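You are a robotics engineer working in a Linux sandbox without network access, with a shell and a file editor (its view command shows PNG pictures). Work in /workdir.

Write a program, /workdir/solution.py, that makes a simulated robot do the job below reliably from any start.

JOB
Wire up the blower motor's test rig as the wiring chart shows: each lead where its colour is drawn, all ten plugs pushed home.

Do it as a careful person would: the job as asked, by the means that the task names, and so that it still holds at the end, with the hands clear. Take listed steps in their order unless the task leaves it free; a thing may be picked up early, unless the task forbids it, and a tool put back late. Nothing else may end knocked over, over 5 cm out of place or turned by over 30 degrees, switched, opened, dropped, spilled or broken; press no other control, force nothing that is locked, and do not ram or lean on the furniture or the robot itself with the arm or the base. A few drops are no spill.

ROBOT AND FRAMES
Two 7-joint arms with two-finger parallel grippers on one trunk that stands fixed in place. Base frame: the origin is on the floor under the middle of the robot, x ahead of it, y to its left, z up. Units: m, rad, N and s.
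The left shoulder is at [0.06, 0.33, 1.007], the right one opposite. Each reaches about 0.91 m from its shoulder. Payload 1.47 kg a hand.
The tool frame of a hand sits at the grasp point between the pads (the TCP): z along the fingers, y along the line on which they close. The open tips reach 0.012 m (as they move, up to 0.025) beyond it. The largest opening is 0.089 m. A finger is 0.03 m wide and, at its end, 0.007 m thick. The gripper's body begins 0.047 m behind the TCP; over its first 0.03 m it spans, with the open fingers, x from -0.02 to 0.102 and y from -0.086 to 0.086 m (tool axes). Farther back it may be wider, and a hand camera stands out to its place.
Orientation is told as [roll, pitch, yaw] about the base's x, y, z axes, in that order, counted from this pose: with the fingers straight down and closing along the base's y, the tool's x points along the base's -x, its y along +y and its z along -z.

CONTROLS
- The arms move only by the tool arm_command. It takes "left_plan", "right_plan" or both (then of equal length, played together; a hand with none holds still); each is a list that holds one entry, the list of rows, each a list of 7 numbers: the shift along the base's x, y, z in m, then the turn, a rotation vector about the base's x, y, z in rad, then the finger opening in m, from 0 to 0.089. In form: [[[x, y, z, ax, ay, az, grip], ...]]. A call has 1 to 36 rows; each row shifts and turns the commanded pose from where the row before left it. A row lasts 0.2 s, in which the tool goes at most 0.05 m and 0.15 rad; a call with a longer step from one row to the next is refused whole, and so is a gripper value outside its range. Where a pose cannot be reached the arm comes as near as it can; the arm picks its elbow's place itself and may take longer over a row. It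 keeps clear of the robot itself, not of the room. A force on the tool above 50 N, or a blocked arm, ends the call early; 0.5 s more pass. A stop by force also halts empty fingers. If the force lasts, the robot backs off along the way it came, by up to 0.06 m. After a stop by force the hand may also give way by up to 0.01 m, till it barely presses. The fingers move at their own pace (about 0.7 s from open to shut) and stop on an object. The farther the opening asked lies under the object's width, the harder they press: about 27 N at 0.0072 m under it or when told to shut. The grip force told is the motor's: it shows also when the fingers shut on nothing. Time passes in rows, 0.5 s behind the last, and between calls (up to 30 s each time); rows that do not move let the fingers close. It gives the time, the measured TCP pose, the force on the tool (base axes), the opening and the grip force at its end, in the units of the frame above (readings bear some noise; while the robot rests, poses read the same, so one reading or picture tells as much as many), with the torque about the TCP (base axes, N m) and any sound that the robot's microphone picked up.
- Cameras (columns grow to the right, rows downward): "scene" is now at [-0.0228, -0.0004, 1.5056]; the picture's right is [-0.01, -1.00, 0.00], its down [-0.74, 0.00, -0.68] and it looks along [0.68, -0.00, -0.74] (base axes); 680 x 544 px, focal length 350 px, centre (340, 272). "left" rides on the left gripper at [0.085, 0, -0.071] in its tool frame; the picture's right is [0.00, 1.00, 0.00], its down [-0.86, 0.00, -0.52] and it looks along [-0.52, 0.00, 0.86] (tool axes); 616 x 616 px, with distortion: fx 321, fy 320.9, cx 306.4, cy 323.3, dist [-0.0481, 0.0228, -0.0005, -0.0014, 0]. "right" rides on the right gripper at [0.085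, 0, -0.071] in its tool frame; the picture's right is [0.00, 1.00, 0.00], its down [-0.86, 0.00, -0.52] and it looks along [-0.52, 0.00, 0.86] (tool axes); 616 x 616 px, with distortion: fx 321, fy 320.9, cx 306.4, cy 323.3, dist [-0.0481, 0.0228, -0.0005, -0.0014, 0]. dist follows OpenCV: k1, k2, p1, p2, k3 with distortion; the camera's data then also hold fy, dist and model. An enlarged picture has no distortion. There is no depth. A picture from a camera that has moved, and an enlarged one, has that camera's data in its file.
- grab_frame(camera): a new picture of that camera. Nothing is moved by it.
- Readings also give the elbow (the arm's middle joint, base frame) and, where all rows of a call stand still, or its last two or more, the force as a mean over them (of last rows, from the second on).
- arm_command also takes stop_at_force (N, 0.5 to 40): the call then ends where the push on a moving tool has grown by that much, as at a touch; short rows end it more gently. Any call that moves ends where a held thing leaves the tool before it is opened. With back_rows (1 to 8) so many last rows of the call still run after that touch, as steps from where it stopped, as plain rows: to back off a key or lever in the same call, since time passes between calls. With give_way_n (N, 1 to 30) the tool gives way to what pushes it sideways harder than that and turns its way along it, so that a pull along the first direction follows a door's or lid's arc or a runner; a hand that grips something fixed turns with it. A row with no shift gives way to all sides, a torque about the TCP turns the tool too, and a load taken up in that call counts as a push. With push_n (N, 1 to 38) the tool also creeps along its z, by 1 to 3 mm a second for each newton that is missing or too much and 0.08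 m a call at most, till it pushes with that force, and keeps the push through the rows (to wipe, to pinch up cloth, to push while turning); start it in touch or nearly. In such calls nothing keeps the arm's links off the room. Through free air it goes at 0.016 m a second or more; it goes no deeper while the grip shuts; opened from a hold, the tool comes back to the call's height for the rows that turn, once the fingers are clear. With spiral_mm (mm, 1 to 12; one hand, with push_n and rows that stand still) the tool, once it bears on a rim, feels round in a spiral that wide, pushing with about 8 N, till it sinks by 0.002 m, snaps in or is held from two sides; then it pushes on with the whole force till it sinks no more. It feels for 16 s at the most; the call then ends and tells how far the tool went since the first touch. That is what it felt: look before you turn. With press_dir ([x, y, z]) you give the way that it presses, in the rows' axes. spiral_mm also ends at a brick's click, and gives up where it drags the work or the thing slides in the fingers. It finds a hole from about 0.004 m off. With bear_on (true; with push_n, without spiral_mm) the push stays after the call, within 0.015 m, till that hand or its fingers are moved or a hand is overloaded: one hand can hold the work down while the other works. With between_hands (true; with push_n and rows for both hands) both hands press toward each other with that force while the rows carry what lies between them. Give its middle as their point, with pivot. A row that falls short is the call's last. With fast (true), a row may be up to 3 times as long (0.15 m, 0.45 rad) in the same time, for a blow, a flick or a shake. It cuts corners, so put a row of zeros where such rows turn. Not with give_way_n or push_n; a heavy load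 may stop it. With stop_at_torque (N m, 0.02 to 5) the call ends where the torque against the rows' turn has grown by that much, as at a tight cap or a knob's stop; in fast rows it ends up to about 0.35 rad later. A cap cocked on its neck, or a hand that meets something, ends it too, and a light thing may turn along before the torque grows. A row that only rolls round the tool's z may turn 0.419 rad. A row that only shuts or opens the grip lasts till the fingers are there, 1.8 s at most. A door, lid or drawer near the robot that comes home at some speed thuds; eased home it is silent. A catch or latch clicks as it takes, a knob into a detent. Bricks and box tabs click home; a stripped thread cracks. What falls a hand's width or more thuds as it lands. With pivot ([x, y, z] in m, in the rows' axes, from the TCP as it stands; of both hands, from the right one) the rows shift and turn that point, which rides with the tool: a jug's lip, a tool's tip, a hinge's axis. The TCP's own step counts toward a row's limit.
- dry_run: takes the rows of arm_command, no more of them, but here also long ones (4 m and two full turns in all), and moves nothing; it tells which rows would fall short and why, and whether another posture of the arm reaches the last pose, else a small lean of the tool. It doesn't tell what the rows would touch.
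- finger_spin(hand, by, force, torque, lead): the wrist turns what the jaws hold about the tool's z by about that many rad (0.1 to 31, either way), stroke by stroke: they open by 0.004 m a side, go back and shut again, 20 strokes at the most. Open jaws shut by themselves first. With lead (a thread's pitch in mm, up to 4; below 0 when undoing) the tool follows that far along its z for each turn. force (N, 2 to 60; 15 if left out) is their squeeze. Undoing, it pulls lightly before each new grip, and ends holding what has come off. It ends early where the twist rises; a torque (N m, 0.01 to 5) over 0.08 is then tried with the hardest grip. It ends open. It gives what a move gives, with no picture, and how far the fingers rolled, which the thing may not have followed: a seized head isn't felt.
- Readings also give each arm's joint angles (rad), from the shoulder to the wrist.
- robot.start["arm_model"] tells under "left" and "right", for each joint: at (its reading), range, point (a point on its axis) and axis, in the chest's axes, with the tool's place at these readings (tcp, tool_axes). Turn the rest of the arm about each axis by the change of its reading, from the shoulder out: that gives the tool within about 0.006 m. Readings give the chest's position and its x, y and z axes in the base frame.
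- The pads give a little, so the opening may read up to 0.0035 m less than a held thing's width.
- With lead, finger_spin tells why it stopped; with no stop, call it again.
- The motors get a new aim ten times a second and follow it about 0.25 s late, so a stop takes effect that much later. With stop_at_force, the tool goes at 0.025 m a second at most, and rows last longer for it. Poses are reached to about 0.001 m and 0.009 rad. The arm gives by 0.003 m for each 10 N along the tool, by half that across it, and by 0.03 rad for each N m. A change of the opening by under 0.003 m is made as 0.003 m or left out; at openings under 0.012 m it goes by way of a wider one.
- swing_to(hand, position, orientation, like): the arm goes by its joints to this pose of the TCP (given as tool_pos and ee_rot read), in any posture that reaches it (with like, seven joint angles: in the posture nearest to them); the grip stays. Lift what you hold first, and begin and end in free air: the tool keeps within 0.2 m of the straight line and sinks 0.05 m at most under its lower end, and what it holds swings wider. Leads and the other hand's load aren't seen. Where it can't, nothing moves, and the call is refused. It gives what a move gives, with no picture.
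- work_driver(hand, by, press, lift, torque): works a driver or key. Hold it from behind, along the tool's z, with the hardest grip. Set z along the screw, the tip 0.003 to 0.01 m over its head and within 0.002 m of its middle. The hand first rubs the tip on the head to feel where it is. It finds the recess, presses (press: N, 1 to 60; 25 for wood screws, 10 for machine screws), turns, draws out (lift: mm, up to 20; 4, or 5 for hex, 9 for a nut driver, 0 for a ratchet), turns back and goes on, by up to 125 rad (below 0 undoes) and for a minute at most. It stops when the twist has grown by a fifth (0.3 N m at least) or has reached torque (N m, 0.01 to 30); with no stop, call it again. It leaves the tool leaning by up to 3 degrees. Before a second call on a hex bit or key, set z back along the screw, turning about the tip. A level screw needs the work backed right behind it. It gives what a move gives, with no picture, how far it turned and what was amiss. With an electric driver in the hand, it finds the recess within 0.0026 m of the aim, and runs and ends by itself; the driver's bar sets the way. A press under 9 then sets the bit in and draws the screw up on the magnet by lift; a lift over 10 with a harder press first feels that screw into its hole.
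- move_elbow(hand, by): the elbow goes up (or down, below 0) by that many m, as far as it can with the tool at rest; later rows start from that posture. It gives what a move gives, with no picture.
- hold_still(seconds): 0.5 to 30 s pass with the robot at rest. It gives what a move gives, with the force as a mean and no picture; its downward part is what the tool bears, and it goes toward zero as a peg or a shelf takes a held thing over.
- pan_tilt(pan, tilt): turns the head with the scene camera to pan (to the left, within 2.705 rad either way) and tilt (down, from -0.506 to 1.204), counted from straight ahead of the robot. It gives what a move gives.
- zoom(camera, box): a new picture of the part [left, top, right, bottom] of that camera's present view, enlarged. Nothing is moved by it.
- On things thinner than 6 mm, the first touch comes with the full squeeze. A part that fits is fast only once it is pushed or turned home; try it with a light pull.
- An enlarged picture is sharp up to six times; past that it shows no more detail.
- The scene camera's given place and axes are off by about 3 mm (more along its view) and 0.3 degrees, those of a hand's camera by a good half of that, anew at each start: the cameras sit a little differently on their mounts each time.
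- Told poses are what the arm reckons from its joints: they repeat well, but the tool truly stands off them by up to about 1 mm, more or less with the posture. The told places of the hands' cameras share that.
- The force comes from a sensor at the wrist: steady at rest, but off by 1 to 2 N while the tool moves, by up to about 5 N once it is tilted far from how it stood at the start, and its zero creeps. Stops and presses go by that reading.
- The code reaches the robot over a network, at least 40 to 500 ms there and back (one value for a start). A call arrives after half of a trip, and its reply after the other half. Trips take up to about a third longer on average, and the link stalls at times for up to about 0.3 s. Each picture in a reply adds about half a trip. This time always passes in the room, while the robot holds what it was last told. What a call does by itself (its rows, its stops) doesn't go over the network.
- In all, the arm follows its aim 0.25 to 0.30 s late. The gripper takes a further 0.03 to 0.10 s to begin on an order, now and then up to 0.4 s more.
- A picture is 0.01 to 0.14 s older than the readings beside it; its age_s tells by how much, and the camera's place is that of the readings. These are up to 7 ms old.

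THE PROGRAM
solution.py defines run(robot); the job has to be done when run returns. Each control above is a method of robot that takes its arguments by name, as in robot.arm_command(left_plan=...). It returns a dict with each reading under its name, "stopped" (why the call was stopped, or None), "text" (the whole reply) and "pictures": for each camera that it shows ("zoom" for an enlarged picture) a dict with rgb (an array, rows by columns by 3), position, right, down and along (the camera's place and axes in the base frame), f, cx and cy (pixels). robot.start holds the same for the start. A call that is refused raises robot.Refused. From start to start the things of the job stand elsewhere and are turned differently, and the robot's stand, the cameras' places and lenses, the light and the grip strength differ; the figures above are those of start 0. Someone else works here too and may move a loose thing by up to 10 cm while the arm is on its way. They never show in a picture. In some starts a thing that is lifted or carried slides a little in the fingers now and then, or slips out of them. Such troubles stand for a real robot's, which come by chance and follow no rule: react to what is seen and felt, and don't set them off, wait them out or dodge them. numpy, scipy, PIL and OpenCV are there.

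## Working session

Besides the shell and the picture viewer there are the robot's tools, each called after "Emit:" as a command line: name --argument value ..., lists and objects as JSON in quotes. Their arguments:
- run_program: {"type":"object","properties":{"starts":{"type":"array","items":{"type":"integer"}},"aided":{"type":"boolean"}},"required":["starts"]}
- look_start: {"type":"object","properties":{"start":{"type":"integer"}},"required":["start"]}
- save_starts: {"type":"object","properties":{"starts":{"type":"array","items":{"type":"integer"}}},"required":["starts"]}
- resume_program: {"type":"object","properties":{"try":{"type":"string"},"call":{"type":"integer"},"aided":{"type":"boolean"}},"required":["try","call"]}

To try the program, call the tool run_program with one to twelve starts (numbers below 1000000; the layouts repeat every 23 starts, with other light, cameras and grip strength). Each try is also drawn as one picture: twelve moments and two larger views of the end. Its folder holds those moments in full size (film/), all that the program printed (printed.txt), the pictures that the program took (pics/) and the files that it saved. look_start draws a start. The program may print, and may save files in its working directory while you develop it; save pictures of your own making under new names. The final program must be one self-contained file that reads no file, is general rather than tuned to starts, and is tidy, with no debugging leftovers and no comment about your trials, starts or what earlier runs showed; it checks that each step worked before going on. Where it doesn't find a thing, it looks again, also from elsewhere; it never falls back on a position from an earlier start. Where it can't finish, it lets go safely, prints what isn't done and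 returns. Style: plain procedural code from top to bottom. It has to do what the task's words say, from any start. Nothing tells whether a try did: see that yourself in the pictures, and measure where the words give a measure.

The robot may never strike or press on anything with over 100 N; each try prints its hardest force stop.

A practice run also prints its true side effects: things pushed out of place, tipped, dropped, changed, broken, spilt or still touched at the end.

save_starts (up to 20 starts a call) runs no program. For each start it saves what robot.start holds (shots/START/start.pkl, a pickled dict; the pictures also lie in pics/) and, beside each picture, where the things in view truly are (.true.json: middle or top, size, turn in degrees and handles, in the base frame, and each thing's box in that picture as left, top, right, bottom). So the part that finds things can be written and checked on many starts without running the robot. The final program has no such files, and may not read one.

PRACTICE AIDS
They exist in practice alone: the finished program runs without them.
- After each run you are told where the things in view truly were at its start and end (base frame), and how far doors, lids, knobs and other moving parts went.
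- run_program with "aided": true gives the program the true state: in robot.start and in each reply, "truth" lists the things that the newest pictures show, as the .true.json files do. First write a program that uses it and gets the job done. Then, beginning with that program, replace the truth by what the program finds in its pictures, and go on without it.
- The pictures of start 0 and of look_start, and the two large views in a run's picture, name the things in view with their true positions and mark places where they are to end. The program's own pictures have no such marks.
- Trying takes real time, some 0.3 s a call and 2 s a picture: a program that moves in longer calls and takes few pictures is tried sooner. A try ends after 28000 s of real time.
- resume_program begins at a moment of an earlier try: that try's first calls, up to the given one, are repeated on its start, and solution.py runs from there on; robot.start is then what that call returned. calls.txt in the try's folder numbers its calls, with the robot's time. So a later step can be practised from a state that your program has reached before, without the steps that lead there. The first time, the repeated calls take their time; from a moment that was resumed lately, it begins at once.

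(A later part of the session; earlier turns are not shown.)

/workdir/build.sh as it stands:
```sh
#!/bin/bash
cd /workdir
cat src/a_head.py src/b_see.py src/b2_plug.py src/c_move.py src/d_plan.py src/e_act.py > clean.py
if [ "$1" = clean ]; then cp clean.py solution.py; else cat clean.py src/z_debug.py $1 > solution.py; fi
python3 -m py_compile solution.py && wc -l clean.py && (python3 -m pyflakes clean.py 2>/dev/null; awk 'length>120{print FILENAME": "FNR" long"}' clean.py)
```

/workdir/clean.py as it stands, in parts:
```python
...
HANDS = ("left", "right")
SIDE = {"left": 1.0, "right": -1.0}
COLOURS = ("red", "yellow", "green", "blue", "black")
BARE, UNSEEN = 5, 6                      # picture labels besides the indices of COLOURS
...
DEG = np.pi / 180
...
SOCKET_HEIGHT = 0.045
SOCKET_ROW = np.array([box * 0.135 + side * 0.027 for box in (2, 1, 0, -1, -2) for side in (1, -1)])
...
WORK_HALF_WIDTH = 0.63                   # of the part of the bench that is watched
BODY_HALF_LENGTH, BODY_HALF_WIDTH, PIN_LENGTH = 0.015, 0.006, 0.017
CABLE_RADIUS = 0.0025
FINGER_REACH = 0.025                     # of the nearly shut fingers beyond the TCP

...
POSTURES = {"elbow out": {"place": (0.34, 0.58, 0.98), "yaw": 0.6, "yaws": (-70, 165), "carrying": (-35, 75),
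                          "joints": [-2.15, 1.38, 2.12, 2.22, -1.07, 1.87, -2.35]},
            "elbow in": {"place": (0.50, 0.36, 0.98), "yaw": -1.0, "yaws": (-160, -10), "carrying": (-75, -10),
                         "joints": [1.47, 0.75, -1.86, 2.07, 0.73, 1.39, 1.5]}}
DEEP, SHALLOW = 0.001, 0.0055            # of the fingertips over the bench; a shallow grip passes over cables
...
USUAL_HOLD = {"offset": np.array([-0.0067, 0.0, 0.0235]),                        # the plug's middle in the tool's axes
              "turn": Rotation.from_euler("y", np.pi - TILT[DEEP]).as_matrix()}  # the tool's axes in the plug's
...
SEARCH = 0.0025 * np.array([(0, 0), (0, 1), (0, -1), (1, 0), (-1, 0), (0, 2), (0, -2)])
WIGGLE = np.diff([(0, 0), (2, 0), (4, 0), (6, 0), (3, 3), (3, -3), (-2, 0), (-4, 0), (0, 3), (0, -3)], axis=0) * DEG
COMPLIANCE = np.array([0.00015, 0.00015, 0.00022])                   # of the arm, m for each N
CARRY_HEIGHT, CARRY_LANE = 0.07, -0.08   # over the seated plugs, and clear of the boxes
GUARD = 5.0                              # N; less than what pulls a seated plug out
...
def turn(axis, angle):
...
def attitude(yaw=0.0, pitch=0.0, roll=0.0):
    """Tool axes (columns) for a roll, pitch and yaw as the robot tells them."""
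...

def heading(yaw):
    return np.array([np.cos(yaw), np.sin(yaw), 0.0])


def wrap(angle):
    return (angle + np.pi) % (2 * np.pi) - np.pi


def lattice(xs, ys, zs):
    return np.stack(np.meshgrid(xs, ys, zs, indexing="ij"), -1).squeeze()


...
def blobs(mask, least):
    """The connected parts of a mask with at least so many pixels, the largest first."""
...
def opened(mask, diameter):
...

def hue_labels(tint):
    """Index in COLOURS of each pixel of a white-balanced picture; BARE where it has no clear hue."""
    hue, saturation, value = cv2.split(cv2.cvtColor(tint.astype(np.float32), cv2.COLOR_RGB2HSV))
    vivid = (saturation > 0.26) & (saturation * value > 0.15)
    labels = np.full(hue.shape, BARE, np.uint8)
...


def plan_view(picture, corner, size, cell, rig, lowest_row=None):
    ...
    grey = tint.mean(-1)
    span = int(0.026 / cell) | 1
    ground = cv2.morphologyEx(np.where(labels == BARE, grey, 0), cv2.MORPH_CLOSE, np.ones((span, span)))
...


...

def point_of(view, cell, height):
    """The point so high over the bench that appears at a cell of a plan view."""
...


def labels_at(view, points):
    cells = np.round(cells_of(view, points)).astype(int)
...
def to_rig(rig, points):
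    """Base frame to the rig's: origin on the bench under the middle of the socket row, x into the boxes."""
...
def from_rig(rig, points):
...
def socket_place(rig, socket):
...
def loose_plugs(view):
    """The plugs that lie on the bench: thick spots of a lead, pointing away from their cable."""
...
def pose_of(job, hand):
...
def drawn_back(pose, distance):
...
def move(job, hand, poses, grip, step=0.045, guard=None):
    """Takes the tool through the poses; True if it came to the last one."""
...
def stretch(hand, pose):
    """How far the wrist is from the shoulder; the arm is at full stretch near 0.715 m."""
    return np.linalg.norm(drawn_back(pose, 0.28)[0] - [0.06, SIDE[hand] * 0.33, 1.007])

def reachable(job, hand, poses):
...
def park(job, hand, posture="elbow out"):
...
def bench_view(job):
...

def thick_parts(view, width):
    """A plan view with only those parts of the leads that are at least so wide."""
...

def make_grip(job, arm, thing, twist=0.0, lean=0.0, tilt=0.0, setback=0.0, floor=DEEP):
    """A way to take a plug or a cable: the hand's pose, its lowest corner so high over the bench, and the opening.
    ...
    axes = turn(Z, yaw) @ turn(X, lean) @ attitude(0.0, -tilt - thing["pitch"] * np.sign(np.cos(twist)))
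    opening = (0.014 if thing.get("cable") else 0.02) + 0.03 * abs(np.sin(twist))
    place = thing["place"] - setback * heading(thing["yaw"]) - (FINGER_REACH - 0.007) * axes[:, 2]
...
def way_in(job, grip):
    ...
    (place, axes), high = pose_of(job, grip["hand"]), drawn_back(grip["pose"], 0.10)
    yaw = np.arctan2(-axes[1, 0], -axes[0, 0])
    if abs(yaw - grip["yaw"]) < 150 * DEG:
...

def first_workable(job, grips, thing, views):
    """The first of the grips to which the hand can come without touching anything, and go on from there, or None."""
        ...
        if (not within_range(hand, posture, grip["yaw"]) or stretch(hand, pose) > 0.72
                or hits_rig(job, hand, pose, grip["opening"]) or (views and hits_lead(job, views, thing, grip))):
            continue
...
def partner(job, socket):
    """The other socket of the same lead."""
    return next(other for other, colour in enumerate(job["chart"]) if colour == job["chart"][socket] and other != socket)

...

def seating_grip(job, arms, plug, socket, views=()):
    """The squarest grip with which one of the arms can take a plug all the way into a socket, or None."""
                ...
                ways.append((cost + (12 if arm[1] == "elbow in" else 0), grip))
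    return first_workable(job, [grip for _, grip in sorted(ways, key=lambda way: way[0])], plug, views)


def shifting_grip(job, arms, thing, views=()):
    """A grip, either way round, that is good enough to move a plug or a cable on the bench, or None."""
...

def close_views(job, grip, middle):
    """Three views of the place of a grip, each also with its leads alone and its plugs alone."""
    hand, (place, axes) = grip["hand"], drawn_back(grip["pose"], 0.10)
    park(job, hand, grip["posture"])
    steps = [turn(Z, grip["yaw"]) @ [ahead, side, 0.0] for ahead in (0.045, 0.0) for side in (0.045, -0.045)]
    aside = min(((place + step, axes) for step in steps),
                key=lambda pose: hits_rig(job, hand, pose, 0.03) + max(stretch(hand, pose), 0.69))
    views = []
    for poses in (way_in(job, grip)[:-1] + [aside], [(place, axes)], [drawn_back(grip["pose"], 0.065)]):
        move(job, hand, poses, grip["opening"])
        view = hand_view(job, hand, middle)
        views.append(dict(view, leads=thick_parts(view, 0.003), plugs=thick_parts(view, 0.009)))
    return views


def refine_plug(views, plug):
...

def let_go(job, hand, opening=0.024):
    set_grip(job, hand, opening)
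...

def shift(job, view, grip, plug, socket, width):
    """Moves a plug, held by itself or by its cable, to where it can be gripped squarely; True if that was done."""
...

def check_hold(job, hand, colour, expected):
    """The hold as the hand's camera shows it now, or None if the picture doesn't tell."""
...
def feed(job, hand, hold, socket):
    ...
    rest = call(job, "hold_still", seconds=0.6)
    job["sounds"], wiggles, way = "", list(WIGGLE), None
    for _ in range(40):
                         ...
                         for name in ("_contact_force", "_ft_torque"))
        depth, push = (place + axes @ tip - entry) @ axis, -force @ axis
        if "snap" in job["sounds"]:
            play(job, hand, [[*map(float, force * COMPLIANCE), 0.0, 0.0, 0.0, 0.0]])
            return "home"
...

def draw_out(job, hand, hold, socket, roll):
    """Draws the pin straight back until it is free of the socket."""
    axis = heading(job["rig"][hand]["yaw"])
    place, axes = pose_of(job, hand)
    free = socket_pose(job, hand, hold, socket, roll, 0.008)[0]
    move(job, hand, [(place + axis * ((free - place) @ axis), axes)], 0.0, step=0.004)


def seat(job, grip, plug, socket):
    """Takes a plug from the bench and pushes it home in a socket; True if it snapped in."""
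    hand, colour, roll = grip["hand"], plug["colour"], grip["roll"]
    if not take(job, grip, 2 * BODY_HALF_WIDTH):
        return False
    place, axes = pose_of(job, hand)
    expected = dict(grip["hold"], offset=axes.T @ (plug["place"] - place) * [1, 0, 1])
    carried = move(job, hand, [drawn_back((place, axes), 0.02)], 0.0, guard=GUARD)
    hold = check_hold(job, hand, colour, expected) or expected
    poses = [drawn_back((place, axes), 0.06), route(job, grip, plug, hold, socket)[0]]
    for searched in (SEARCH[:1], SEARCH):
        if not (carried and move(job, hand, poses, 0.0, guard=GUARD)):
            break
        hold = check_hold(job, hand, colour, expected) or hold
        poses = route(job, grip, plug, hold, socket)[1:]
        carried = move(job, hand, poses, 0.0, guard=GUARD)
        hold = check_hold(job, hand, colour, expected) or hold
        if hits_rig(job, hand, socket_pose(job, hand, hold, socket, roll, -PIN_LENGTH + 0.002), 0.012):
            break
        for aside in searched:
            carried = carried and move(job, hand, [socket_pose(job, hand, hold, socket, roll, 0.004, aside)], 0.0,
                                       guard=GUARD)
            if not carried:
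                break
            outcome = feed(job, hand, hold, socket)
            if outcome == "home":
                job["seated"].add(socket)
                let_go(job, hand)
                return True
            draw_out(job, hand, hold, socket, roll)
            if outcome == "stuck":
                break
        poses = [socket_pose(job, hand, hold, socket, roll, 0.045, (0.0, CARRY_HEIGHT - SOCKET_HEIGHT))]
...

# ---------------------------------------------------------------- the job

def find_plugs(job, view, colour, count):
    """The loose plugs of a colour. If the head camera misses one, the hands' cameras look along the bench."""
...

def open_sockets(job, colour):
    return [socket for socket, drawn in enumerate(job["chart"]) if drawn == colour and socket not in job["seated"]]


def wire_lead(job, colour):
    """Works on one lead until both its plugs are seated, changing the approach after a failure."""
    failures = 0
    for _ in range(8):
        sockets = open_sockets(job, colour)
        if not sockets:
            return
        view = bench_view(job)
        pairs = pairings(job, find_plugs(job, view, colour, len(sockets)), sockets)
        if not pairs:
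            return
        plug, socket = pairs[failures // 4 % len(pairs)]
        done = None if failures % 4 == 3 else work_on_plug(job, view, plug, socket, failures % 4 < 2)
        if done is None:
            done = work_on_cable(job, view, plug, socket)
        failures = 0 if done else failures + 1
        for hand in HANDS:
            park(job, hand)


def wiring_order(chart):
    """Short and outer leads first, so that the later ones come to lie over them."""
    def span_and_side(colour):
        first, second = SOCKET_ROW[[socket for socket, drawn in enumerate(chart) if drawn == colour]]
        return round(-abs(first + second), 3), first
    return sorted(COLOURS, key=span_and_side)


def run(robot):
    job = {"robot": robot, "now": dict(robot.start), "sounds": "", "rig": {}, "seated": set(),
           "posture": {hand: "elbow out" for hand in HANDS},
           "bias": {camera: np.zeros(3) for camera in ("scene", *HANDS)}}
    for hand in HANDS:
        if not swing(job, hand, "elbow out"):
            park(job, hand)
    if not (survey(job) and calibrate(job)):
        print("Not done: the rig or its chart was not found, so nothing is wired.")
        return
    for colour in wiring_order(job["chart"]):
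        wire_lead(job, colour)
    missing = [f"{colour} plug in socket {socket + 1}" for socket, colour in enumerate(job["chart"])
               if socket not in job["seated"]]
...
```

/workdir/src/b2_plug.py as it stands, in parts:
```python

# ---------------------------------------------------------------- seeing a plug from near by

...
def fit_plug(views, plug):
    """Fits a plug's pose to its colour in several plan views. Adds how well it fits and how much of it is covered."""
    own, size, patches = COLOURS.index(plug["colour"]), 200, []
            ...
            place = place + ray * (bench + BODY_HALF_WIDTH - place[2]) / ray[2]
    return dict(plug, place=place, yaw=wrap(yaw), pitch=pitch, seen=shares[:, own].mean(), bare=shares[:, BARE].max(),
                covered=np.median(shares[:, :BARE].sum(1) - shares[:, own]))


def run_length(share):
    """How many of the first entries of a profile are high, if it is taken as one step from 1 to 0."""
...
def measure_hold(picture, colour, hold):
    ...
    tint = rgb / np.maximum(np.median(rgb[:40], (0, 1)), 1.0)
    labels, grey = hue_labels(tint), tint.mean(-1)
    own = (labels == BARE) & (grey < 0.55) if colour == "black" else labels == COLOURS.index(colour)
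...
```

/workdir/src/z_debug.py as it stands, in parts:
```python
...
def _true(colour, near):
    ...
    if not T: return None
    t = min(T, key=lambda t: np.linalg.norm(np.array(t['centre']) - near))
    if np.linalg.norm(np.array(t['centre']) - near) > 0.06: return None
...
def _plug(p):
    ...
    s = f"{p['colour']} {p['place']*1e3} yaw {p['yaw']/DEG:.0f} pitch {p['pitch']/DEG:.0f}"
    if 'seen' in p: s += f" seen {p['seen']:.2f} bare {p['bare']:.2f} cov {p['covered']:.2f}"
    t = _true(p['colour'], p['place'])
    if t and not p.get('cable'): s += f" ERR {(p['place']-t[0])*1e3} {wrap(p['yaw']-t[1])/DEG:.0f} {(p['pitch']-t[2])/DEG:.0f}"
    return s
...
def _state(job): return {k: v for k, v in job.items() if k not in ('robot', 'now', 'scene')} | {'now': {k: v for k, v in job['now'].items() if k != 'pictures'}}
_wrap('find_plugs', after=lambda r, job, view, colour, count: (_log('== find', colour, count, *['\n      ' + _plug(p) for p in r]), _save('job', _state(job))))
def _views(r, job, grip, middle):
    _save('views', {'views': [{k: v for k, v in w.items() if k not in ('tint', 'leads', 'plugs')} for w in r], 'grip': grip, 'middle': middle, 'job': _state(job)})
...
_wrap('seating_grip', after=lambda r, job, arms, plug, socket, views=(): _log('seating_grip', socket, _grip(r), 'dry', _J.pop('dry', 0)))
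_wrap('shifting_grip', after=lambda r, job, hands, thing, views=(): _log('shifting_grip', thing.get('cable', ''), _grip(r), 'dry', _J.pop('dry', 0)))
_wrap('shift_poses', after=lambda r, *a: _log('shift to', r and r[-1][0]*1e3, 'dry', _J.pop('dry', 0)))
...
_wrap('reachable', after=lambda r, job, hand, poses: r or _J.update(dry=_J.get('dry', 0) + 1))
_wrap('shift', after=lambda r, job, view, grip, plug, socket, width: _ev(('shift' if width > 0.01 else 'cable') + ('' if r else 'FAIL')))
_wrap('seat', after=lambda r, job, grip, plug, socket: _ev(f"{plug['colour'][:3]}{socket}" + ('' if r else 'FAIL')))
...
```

View /workdir/v/a.png

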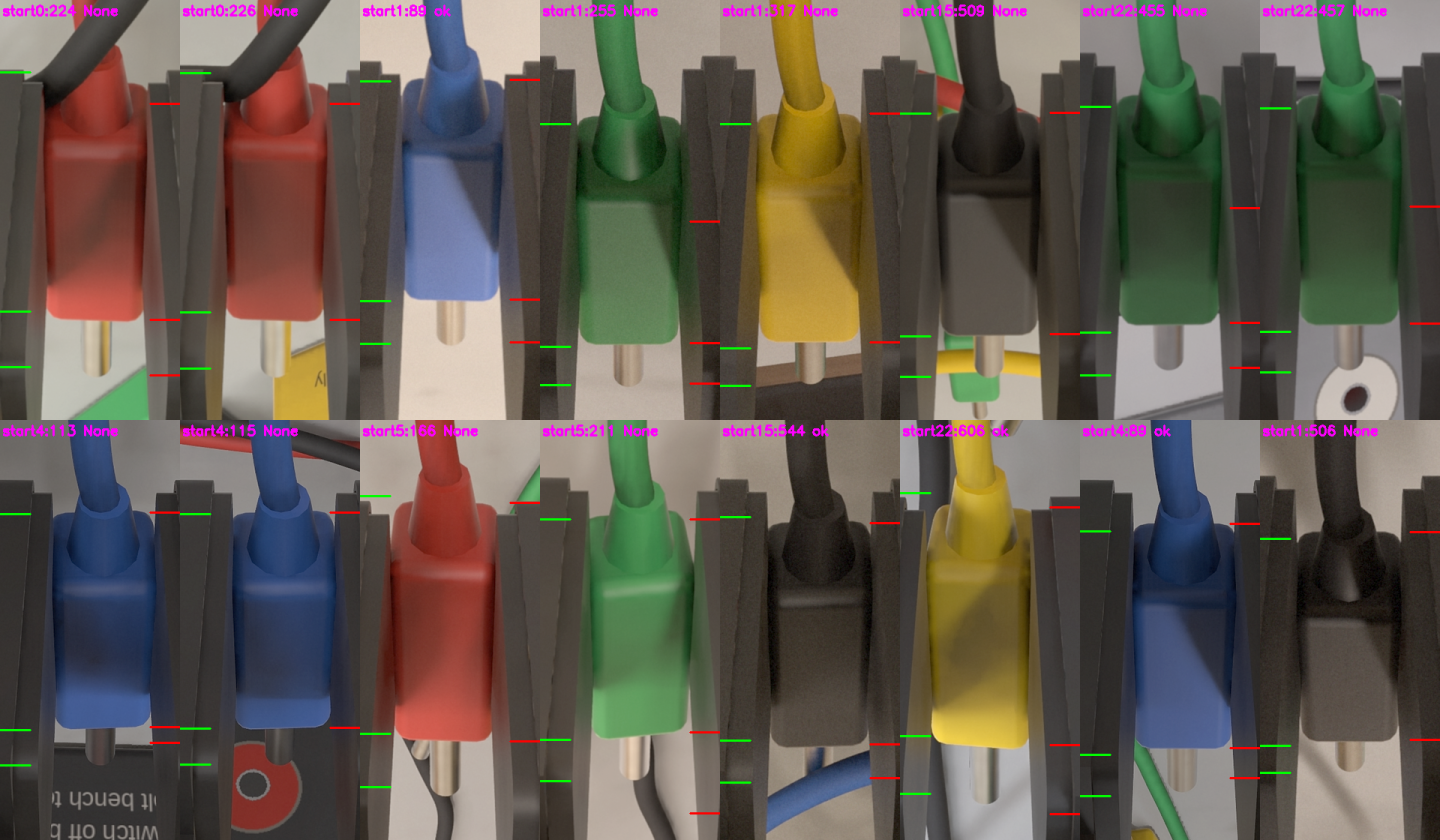

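```bash
cd /workdir; cp -r src src_v014; python3 - <<'EOF'
def sub(path, old, new, count=1):
    s=open(path).read()
    assert s.count(old)>=1, (path, old[:60])
    open(path,'w').write(s.replace(old,new,count))
def between(path, a, b, new):
    s=open(path).read(); i=s.index(a); j=s.index(b,i) if b else len(s)
    open(path,'w').write(s[:i]+new+s[j:])
A,B,B2,C,D,E=['src/'+n+'.py' for n in 'a_head b_see b2_plug c_move d_plan e_act'.split()]
sub(A,'CABLE_RADIUS = 0.0025\n','CABLE_RADIUS, LEAD_LENGTH = 0.0025, 0.35  # the length is that between the plugs\' middles\n')
sub(A,'''def heading(yaw):
    return np.array([np.cos(yaw), np.sin(yaw), 0.0])
''','''def heading(yaw):
    return np.array([np.cos(yaw), np.sin(yaw), 0.0])


def bearing(vector):
    return np.arctan2(vector[1], vector[0])


def length(vectors):
    return np.linalg.norm(vectors, axis=-1)
''')
sub(B,'def hue_labels(tint):','def hue_labels(tint, least_chroma=0.15):')
sub(B,'(saturation * value > 0.15)','(saturation * value > least_chroma)')
sub(B,'span = int(0.026 / cell) | 1','span = int(0.045 / cell) | 1')
between(B,'def point_of(','def labels_at(','''def point_of(view, cells, height):
    """The points so high over the bench that appear at cells of a plan view."""
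    flat = view["corner"] + np.insert(np.asarray(cells, float), 2, 0.0, axis=-1) * view["cell"]
    return flat + (view["eye"] - flat) * np.expand_dims(height, -1) / (view["eye"][2] - view["corner"][2])


''')
open(B,'a').write('''

def cable_end(view, colour, known):
    """A guess at a plug that doesn't show as one: at the point of its cable farthest from the lead's known end."""
    parts = blobs(view["labels"] == COLOURS.index(colour), 1.5e-4 / view["cell"] ** 2)
    if not parts:
        return None
    points = point_of(view, np.argwhere(np.any(parts, 0)), BODY_HALF_WIDTH)
    end = points[np.argmax(length(points - (points[0] if known is None else known)))]
    place = points[length(points - end) < 0.03].mean(0)
    return {"colour": colour, "place": place, "pitch": 0.0, "yaw": bearing(end - place)}


def cable_spots(view, plug):
    """Follows the cable from a plug on: spots on it, with how far behind the plug they are."""
    points = point_of(view, np.argwhere(view["labels"] == COLOURS.index(plug["colour"])), CABLE_RADIUS)
    spots, place, yaw, hidden = [], plug["place"] - 0.015 * heading(plug["yaw"]), plug["yaw"], 0
    for behind in np.arange(0.03, LEAD_LENGTH - 0.04, 0.015):
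        ahead = place - 0.015 * heading(yaw)
        near = points[length(points - ahead) < 0.010]
        hidden = hidden + 1 if len(near) < 8 else 0
        if hidden > 2:
            break
        place, yaw = (ahead, yaw) if hidden else (near.mean(0), bearing(place - near.mean(0)))
        if not hidden and behind > 0.04:
            spots.append({"colour": plug["colour"], "place": place, "yaw": yaw, "pitch": 0.0, "behind": behind})
    return spots
''')
sub(B2,'# ---------------------------------------------------------------- seeing a plug from near by','# ---------------------------------------------------------------- seeing from near by')
sub(B2,'hue_labels(tint), tint.mean(-1)','hue_labels(tint, 0.15 if colour == "black" else 0.07), tint.mean(-1)')
sub(B2,'def run_length(share):','''def lead_cloud(views):
    """Points on the leads, at the heights at which the views agree best. Rows: x, y, z, radius, colour."""
    levels = np.r_[CABLE_RADIUS, np.arange(0.0075, 0.056, 0.0025)]
    cloud = [np.zeros((0, 5))]
    for view, index in product(views, range(len(COLOURS))):
        own = opened(view["labels"] == index, 5)
        cells = np.argwhere(own[::2, ::2])
        points = point_of(view, 2 * cells[:, None], levels)
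        seen = np.stack([labels_at(other, points) for other in views if other is not view])
        agreement, where = np.zeros((*own[::2, ::2].shape, 1 + len(levels)), np.float32), tuple(cells.T)
        agreement[where] = np.c_[np.ones(len(cells)), (seen == index).sum(0) - (seen == BARE).sum(0)]
        agreement = cv2.blur(agreement, (11, 11))[where]
        best = np.argmax(agreement[:, 1:] / agreement[:, :1] - 10 * levels + 0.1 * (levels == levels[0]), axis=1)
        radius = np.where(opened(own, 19)[::2, ::2][where], BODY_HALF_WIDTH, CABLE_RADIUS)
        rows = np.c_[point_of(view, 2 * cells, np.maximum(levels[best], radius)), radius, np.full(len(cells), index)]
        cloud.append(rows[(seen[:, np.arange(len(cells)), best] != BARE).all(0)])
    for plug in loose_plugs(views[1]):
        pin = lattice(BODY_HALF_LENGTH + np.arange(0, PIN_LENGTH, 0.0005), np.linspace(-0.002, 0.002, 7), [0.0])
        pin = plug["place"] + pin.reshape(-1, 3) @ turn(Z, plug["yaw"]).T
        cloud.append(np.c_[pin, np.full((len(pin), 2), [0.002, COLOURS.index(plug["colour"])])])
    return np.concatenate(cloud)


def refine_plug(views, plug):
    """A plug's pose from close views, or None if it is no longer about where it was."""
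    sightings = [seen for view in views[::-1] for seen in loose_plugs(view)
                 if seen["colour"] == plug["colour"] and length(seen["place"] - plug["place"]) < 0.025]
    best = max((fit_plug(views, start) for start in (*sightings[:1], plug)), key=lambda fit: fit["seen"] - fit["bare"])
    return best if best["seen"] > 0.45 and best["bare"] < 0.25 else None


def refine_spot(cloud, spot):
    """A spot on a cable as the close views show it, or None."""
    points = cloud[(cloud[:, 4] == COLOURS.index(spot["colour"])) & (cloud[:, 3] == CABLE_RADIUS), :3]
    distance = length(points[:, :2] - spot["place"][:2])
    if not len(points) or distance.min() > 0.02:
        return None
    place = points[np.argmin(distance)]
    for _ in range(2):
        near = points[length(points[:, :2] - place[:2]) < 0.015]
        place = np.r_[near[:, :2].mean(0), np.median(near[:, 2])]
    spread, ways = np.linalg.eigh((near - place)[:, :2].T @ (near - place)[:, :2] / len(near))
    if len(near) < 200 or spread[0] > 0.0024 ** 2:
        return None
    return dict(spot, place=place, yaw=bearing(ways[:, 1] * np.sign(ways[:, 1] @ heading(spot["yaw"])[:2])))


def run_length(share):''')
sub(B2,'''    return dict(plug, place=place, yaw=wrap(yaw), pitch=pitch, seen=shares[:, own].mean(), bare=shares[:, BARE].max(),
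                covered=np.median(shares[:, :BARE].sum(1) - shares[:, own]))''','''    return dict(plug, place=place, yaw=wrap(yaw), pitch=pitch, seen=shares[:, own].mean(), bare=shares[:, BARE].max())''')
sub(B2,'Adds how well it fits and how much of it is covered.','Adds which share of it is seen, and which is bare.')
sub('src/z_debug.py'," cov {p['covered']:.2f}","")
sub(C,'return np.linalg.norm(drawn_back(pose, 0.28)[0] - [0.06, SIDE[hand] * 0.33, 1.007])','return length(drawn_back(pose, 0.28)[0] - [0.06, SIDE[hand] * 0.33, 1.007])')

between(D,'def thick_parts(','def make_grip(','''def hits_lead(cloud, thing, grip):
    """Whether a lead lies across the thing, or where the fingers would come down and shut."""
    place, axes = grip["pose"]
    x, y, z = ((cloud[:, :3] + np.outer(cloud[:, 3], Z) - place) @ axes).T
    swept = (np.abs(x) < 0.0155) & (np.abs(y) < grip["opening"] / 2 + 0.0075) & (z < FINGER_REACH)
    aside = np.abs((cloud[:, :3] - thing["place"]) @ heading(thing["yaw"] + np.pi / 2))
    itself = (cloud[:, 4] == COLOURS.index(thing["colour"])) & (aside < (0.007 if "behind" in thing else 0.011))
    return (swept & ~itself).sum() > 20


''')
sub(D,'(0.014 if thing.get("cable") else 0.02)','(0.014 if "behind" in thing else 0.02)')
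sub(D,'yaw = np.arctan2(-axes[1, 0], -axes[0, 0])','yaw = bearing(-axes[:, 0])')
sub(D,'def first_workable(job, grips, thing, views):','def first_workable(job, grips, thing, cloud):')
sub(D,'or (views and hits_lead(job, views, thing, grip))):','or hits_lead(cloud, thing, grip)):')
sub(D,'def seating_grip(job, arms, plug, socket, views=()):','def seating_grip(job, arms, plug, socket, cloud=NO_CLOUD):')
sub(D,'key=lambda way: way[0])], plug, views)','key=lambda way: way[0])], plug, cloud)')
sub(A,'CARRY_HEIGHT, CARRY_LANE','NO_CLOUD = np.zeros((0, 5))\nCARRY_HEIGHT, CARRY_LANE')
sub(B2,'cloud = [np.zeros((0, 5))]','cloud = [NO_CLOUD]')
sub(D,'''    return next(other for other, colour in enumerate(job["chart"]) if colour == job["chart"][socket] and other != socket)''','''    chart = job["chart"]
    return next(other for other, colour in enumerate(chart) if colour == chart[socket] and other != socket)''')
between(D,'def shifting_grip(',None,'''def shifting_grip(job, arms, thing, cloud=NO_CLOUD):
    """A grip, either way round, that is good enough to move a plug or a cable on the bench, or None."""
    styles = [(0, 0.0, 0.0007)] if "behind" in thing else [
        (lean, setback, SHALLOW if lean is None else DEEP)
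        for lean in (0, None, 10, -10, 18, -18) for setback in (0.003, 0.012, -0.008, 0.019, -0.017)]
    ways = [(abs(twist) + abs(lean or 0) + 1000 * abs(setback) + 3000 * floor + reverse / 18,
             arm, (reverse + twist) * DEG, (lean or 0) * DEG, 0.0, setback, floor)
            for arm, reverse, twist, (lean, setback, floor) in product(arms, (0, 180), (0, 20, -20), styles)]
    return first_workable(job, (make_grip(job, arm, thing, *way) for _, arm, *way in sorted(ways)), thing, cloud)


def drawbacks(job, view, plug, socket, places, yaw):
    """How badly places suit a plug that is to be gripped squarely: for want of room, or for want of reach."""
    body = places[:, None] + lattice([-0.025, -0.008, 0.008, 0.02], [0.0], [0.0, 0.02]).reshape(-1, 3) @ turn(Z, yaw).T
    crowding = np.maximum(0.03 - free_room(view, body, COLOURS.index(plug["colour"])).min(1), 0)
    cornered = np.maximum(to_rig(job["rig"]["scene"], places)[:, 0] + 0.075, 0)
    overreach = [np.maximum(stretch(hand, holding_pose(USUAL_HOLD, places, plug_axes(yaw))) - 0.665, 0)
                 + 0.001 * max(POSTURES[posture]["yaws"][0] + 25 - SIDE[hand] * yaw / DEG,
                               SIDE[hand] * yaw / DEG - POSTURES[posture]["yaws"][1] + 10, 0)
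                 for hand, posture in product(HANDS, POSTURES) if serves(job, (hand, posture), socket)]
    return crowding + cornered + np.min(overreach, 0)


def shift_poses(job, view, grip, thing, plug, socket):
    """The tool's poses that bring a plug to where it suits best, or None.

    The plug goes along stiffly if it is held by itself or close behind; else it trails.
    """
    rig, hand, behind = job["rig"]["scene"], grip["hand"], thing.get("behind", 0.0)
    start = to_rig(rig, thing["place"])
    spots = lattice(np.arange(-0.19, -0.07, 0.015), start[1] + np.arange(-0.45, 0.45, 0.015), [start[2]])
    spots = spots[(length(spots - start) > 0.025) & (np.abs(spots[..., 1]) < WORK_HALF_WIDTH - 0.1)]
    if partner(job, socket) in job["seated"]:
        anchor = [-0.06, SOCKET_ROW[partner(job, socket)], SOCKET_HEIGHT]
        spots = spots[length(spots - anchor) < LEAD_LENGTH - 0.08 - behind]
    spots, ways = from_rig(rig, spots), []
    for most in (90, 70, 40) if behind < 0.07 else (180,):
        swivel = np.clip(plug["yaw"], -most * DEG, most * DEG) - plug["yaw"]
        if behind < 0.07:
            places = spots + turn(Z, swivel) @ (plug["place"] - thing["place"])
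        else:
            drawn = np.minimum(length(plug["place"] - thing["place"]) / length(plug["place"] - spots), 1.0)
            places = spots + (plug["place"] - spots) * drawn[:, None]
        travel = spots - thing["place"]
        pushing = np.maximum(-travel @ heading(thing["yaw"]), 0) if behind < 0.07 else 0.0
        costs = (drawbacks(job, view, plug, socket, places, plug["yaw"] + swivel) + 0.03 * length(travel)
                 + 0.1 * pushing + 0.008 * abs(swivel) + 0.03 * (length(places - plug["place"]) < 0.025))
        ways += [(cost, swivel, *spot) for cost, spot in zip(costs, spots)]
    dry_runs = 0
    for _, swivel, *spot in sorted(ways):
        down = (spot + turn(Z, swivel) @ (grip["pose"][0] - thing["place"]) + 0.001 * Z,
                turn(Z, swivel) @ grip["pose"][1])
        poses = [drawn_back(grip["pose"], 0.04), (down[0] + 0.04 * Z, down[1]), down]
        if (dry_runs < 20 and within_range(hand, grip["posture"], grip["yaw"] + swivel) and stretch(hand, down) < 0.70
                and not hits_rig(job, hand, down, grip["opening"])):
            dry_runs += 1
            if reachable(job, hand, [*way_in(job, grip), *poses]):
                return poses
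    return None
''')

between(E,'def close_views(','def let_go(','''def close_views(job, grip, middle):
    """Three views of the place of a grip. The hand ends straight over it."""
    hand, (place, axes) = grip["hand"], drawn_back(grip["pose"], 0.10)
    park(job, hand, grip["posture"])
    steps = [turn(Z, grip["yaw"]) @ [ahead, side, 0.0] for ahead in (0.05, 0.0) for side in (0.06, -0.06)]
    aside = min(((place + step, axes) for step in steps),
                key=lambda pose: hits_rig(job, hand, pose, 0.03) + max(stretch(hand, pose), 0.69))
    views = []
    for poses in (way_in(job, grip)[:-1] + [aside], [(place, axes)], [drawn_back(grip["pose"], 0.065)]):
        move(job, hand, poses, grip["opening"])
        views.append(hand_view(job, hand, middle))
    return views


''')
between(E,'def shift(','def check_hold(','''def shift(job, view, grip, thing, plug, socket):
    """Moves a plug, held by itself or by its cable, to where it can be gripped squarely; True if that was done."""
    hand, poses = grip["hand"], shift_poses(job, view, grip, thing, plug, socket)
    if poses is None or not take(job, grip, 2 * (CABLE_RADIUS if "behind" in thing else BODY_HALF_WIDTH)):
        return False
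    if move(job, hand, poses[:2], 0.0, guard=GUARD):
        move(job, hand, poses[2:], 0.0, guard=GUARD)
        let_go(job, hand, grip["opening"])
        return True
    put_down(job, hand)
    return False


''')
sub(E,'''        depth, push = (place + axes @ tip - entry) @ axis, -force @ axis
        if "snap" in job["sounds"]:
''','''        inside = (place + axes @ tip - entry) @ turn(Z, job["rig"][hand]["yaw"])
        depth, push = inside[0], -force @ axis
        if "snap" in job["sounds"][heard:]:
            job["seated"].add(socket)
            job["aims"][hand].append(np.clip(inside[1:], -0.0025, 0.0025))
''')
sub(E,'job["sounds"], wiggles, way = "", list(WIGGLE), None','heard, wiggles, way = len(job["sounds"]), list(WIGGLE), None')
between(E,'def draw_out(','# ---------------------------------------------------------------- the job','''def draw_out(job, hand, hold, socket, roll):
    """Draws the pin straight back until it is free of the socket. The first move also takes the load off the arm."""
    axis, free = heading(job["rig"][hand]["yaw"]), socket_pose(job, hand, hold, socket, roll, 0.006)[0]
    for _ in range(2):
        place, axes = pose_of(job, hand)
        move(job, hand, [(place + axis * ((free - place) @ axis), axes)], 0.0, step=0.004)


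def insert(job, hand, hold, socket, roll, searched):
    """Tries the held plug in a socket, at each of the searched spots round the aim; True once it is home."""
    if hits_rig(job, hand, socket_pose(job, hand, hold, socket, roll, -PIN_LENGTH + 0.002), 0.012):
        return False
    for aside in np.mean(job["aims"][hand], 0) + searched:
        if not move(job, hand, [socket_pose(job, hand, hold, socket, roll, 0.004, aside)], 0.0, guard=GUARD):
            return False
        outcome = feed(job, hand, hold, socket)
        if outcome == "home":
            return True
        draw_out(job, hand, hold, socket, roll)
        job["in doubt"] |= not holds(job, hand)
        if outcome == "stuck" or not holds(job, hand):
            return False
    return False


def seat(job, grip, plug, socket):
    """Takes a plug from the bench and pushes it home in a socket; True if it snapped in."""
    hand, colour, roll = grip["hand"], plug["colour"], grip["roll"]
    if not take(job, grip, 2 * BODY_HALF_WIDTH):
        return False
    place, axes = pose_of(job, hand)
    expected = dict(grip["hold"], offset=axes.T @ (plug["place"] - place) * [1, 0, 1])
    lifted = move(job, hand, [drawn_back((place, axes), 0.02)], 0.0, guard=GUARD)
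    hold = check_hold(job, hand, colour, expected) or expected
    poses = [drawn_back((place, axes), 0.06), route(job, grip, plug, hold, socket)[0]]
    for searched in (SEARCH[:1], SEARCH):
        if not (lifted and holds(job, hand) and move(job, hand, poses, 0.0, guard=GUARD)):
            break
        hold = check_hold(job, hand, colour, expected) or hold
        if not move(job, hand, route(job, grip, plug, hold, socket)[1:], 0.0, guard=GUARD):
            break
        if insert(job, hand, hold, socket, roll, searched):
            let_go(job, hand)
            return True
        poses = [socket_pose(job, hand, hold, socket, roll, 0.05, (0.0, CARRY_HEIGHT - SOCKET_HEIGHT))]
    put_down(job, hand)
    return False


# ---------------------------------------------------------------- checking the sockets

def standing_out(view, rig, socket, colour):
    """How far a plug of this colour stands out of a socket, or None if there is none in it."""
    own, gaps, size = COLOURS.index(colour), np.arange(-0.004, PIN_LENGTH + 0.002, 0.001), len(view["labels"])
    covered = [view["labels"][paint(plug_outline(view, socket_place(rig, socket) - (gap + BODY_HALF_LENGTH)
                                                 * heading(rig["yaw"]), rig["yaw"], 0.0, 0.0), 0, size) > 0]
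               for gap in gaps]
    best = np.argmax([(labels == own).sum() - 2 * (labels == BARE).sum() for labels in covered])
    return gaps[best] if (covered[best] == own).sum() > 0.6 * max((covered[best] != UNSEEN).sum(), 300) else None


def push_home(job, hand, socket, gap):
    """Grips a plug that stands out of its socket and pushes it in."""
    roll = socket_roll(job, hand, USUAL_HOLD, socket)
    pose = socket_pose(job, hand, USUAL_HOLD, socket, roll, gap - PIN_LENGTH)
    grip = {"hand": hand, "pose": pose, "opening": 0.022, "yaw": 0.0, "floor": DEEP}
    if take(job, grip, 2 * BODY_HALF_WIDTH):
        feed(job, hand, USUAL_HOLD, socket)
        let_go(job, hand)


def check_sockets(job):
    """Looks at all sockets from above, keeps as seated only the plugs that are home, and pushes in the others."""
    job["sounds"], job["in doubt"] = "", False
    for hand in HANDS:
        rig, gaps = job["rig"][hand], {}
        for socket in range(len(SOCKET_ROW)):
            place = socket_place(rig, socket)
            if SIDE[hand] * place[1] > 0:
                pose = (place + [-0.07, SIDE[hand] * 0.04, 0.12], attitude(SIDE[hand] * 90 * DEG))
                move(job, hand, [pose], 0.024)
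                gaps[socket] = standing_out(hand_view(job, hand, place), rig, socket, job["chart"][socket])
        usual = np.median([0.0] + [gap for gap in gaps.values() if gap is not None and gap < 0.004])
        job["seated"] -= set(gaps)
        job["seated"] |= {socket for socket, gap in gaps.items() if gap is not None and gap < usual + 0.004}
        for socket, gap in gaps.items():
            if gap is not None and socket not in job["seated"]:
                push_home(job, hand, socket, gap - usual)
        park(job, hand)


''')
between(E,'def find_plugs(','def wiring_order(','''def open_sockets(job, colour):
    return [socket for socket, drawn in enumerate(job["chart"]) if drawn == colour and socket not in job["seated"]]


def find_plugs(job, view, colour):
    """The loose plugs of a lead, each with the socket farthest ahead of it; first the one that draws its cable most."""
    rig, sockets = job["rig"]["scene"], open_sockets(job, colour)
    plugs = sorted((plug for plug in loose_plugs(view) if plug["colour"] == colour), key=lambda plug: -plug["area"])
    if len(plugs) < len(sockets):
        known = [plug["place"] for plug in plugs] + [socket_place(rig, partner(job, sockets[0]))]
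        plugs += filter(None, [cable_end(view, colour, known[0])])
    pairs = [(plug, max(sockets, key=lambda socket: pointing_side(plug) * SOCKET_ROW[socket]))
             for plug in plugs[:len(sockets)]]
    return sorted(pairs, key=lambda pair: pointing_side(pair[0]) * (pair[0]["place"] - socket_place(rig, pair[1]))[1])


def approach(job, view, pairs, tried):
    """The most promising way at a lead that was not tried yet: what to grip, its plug and socket, and a grip."""
    things = [(thing, plug, socket) for plug, socket in pairs for thing in (plug, *cable_spots(view, plug)[1::4])]
    for thing, plug, socket in sorted(things, key=lambda entry: entry[0].get("behind", 0.0) > 0.13):
        hands = [hand for hand in HANDS
                 if not any(hand == used and length(place - thing["place"]) < 0.015 for used, place in tried)]
        grip = (thing is plug and seating_grip(job, list(product(hands, POSTURES)), plug, socket)
                or shifting_grip(job, list(product(hands, ["elbow out"])), thing))
        if grip is not None:
            return thing, plug, socket, grip
    return None


def work_on(job, view, thing, plug, socket, grip):
    """Looks closely, then seats the plug, or else shifts it by itself or by its cable; True if that worked."""
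    views = close_views(job, grip, thing["place"])
    arms, cloud = [(grip["hand"], job["posture"][grip["hand"]])], lead_cloud(views)
    spots = [spot for spot in cable_spots(view, plug) if abs(spot["behind"] - thing.get("behind", 0.0)) < 0.07]
    things = [refine_spot(cloud, spot) for spot in spots]
    if thing is plug:
        plug = refine_plug(views, plug)
        if plug is None:
            return False
        grip = seating_grip(job, arms, plug, socket, cloud)
        if grip is not None:
            return seat(job, grip, plug, socket)
        things.insert(0, plug)
    for thing in filter(None, things):
        grip = shifting_grip(job, arms, thing, cloud)
        if grip is not None:
            return shift(job, view, grip, thing, plug, socket)
    return False


def wire_lead(job, colour):
    """Works on one lead until both its plugs are seated, or no way at it is left."""
    tried = []
    for _ in range(14):
        if job["in doubt"] or "pop" in job["sounds"]:
            check_sockets(job)
        if not open_sockets(job, colour):
            return
        view = bench_view(job)
        way = approach(job, view, find_plugs(job, view, colour), tried)
        if way is None:
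            return
        thing, _, _, grip = way
        tried = [] if work_on(job, view, *way) else tried + [(grip["hand"], thing["place"])]
        park(job, grip["hand"])


''')
sub(E,'''"seated": set(),
           "posture": {hand: "elbow out" for hand in HANDS},''','''"seated": set(), "in doubt": False,
           "posture": {hand: "elbow out" for hand in HANDS}, "aims": {hand: [np.zeros(2)] for hand in HANDS},''')
sub(E,'''    for colour in wiring_order(job["chart"]):
        wire_lead(job, colour)
''','''    for _ in range(3):
        for colour in wiring_order(job["chart"]):
            wire_lead(job, colour)
        check_sockets(job)
        if len(job["seated"]) == len(SOCKET_ROW):
            break
''')
import re
for f in (B,B2,C,D,E):
    s=open(f).read(); s=re.sub(r'np\.linalg\.norm\(([^\n]*?), axis=1\)',r'length(\1)',s).replace('np.linalg.norm(','length('); open(f,'w').write(s)
z='src/z_debug.py'
sub(z,"""_wrap('find_plugs', after=lambda r, job, view, colour, count: (_log('== find', colour, count, *['\\n      ' + _plug(p) for p in r]), _save('job', _state(job))))""",
"""_wrap('find_plugs', after=lambda r, job, view, colour: (_log('== find', colour, *['\\n      ' + _plug(p) + f' -> {s}' + ('' if 'area' in p else ' GUESS') for p, s in r]), _save('job', _state(job) | {'view': {k: v for k, v in view.items() if k != 'tint'}})))
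_wrap('approach', after=lambda r, *a: (_log('approach', r and (r[0].get('behind', 'plug'), r[0]['place']*1e3)), r or _ev('NOWAY')))
_wrap('standing_out', after=lambda r, view, rig, socket, colour: (_log('socket', socket, colour, r and round(r*1e3)), _save('sock', {'view': {k: v for k, v in view.items() if k != 'tint'}, 'rig': rig, 'socket': socket, 'colour': colour})))
_wrap('check_sockets', after=lambda r, job: _ev(f"check{len(job['seated'])}"))
_wrap('push_home', after=lambda r, job, hand, socket, gap: _ev(f'push{socket}'))
_wrap('work_on', before=lambda *a: _J.update(n=len(_EV)), after=lambda r, *a: len(_EV) > _J['n'] or _ev('look'))""")
sub(z,"p.get('cable')","'behind' in p"); sub(z,"not 'behind' in p","'behind' not in p")
sub(z,"""_wrap('shifting_grip', after=lambda r, job, hands, thing, views=(): _log('shifting_grip', thing.get('cable', ''),""","""_wrap('shifting_grip', after=lambda r, job, hands, thing, views=(): _log('shifting_grip', round(thing.get('behind', 0)*1e3),""")
sub(z,"""lambda r, job, view, grip, plug, socket, width: _ev(('shift' if width > 0.01 else 'cable')""","""lambda r, job, view, grip, thing, plug, socket: _ev(('shift' if thing is plug else f"cable{thing['behind']*100:.0f}")""")
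EOF
./build.sh; grep -n "length" src/b2_plug.py | tail -8
```

```text
1202 clean.py
105:    distance = length(points[:, :2] - spot["place"][:2])
110:        near = points[length(points[:, :2] - place[:2]) < 0.015]
118:def run_length(share):
151:    front = middle + run_length(own[middle:, np.r_[strip(2.6, 4.0, 1), strip(2.6, 4.0, -1)]].mean(1)) - 0.5
152:    rear = middle - min(run_length(own[middle::-1, strip(4.1, 4.9, side)].mean(1)) for side in (1, -1)) + 0.5
161:    length = run_length(likeness)
162:    tip = int(front + 0.5 * per_mm) + length - 0.5
163:    if np.abs(likeness - (np.arange(len(likeness)) < length)).mean() > 0.2 or length < 1.5 * per_mm:
```

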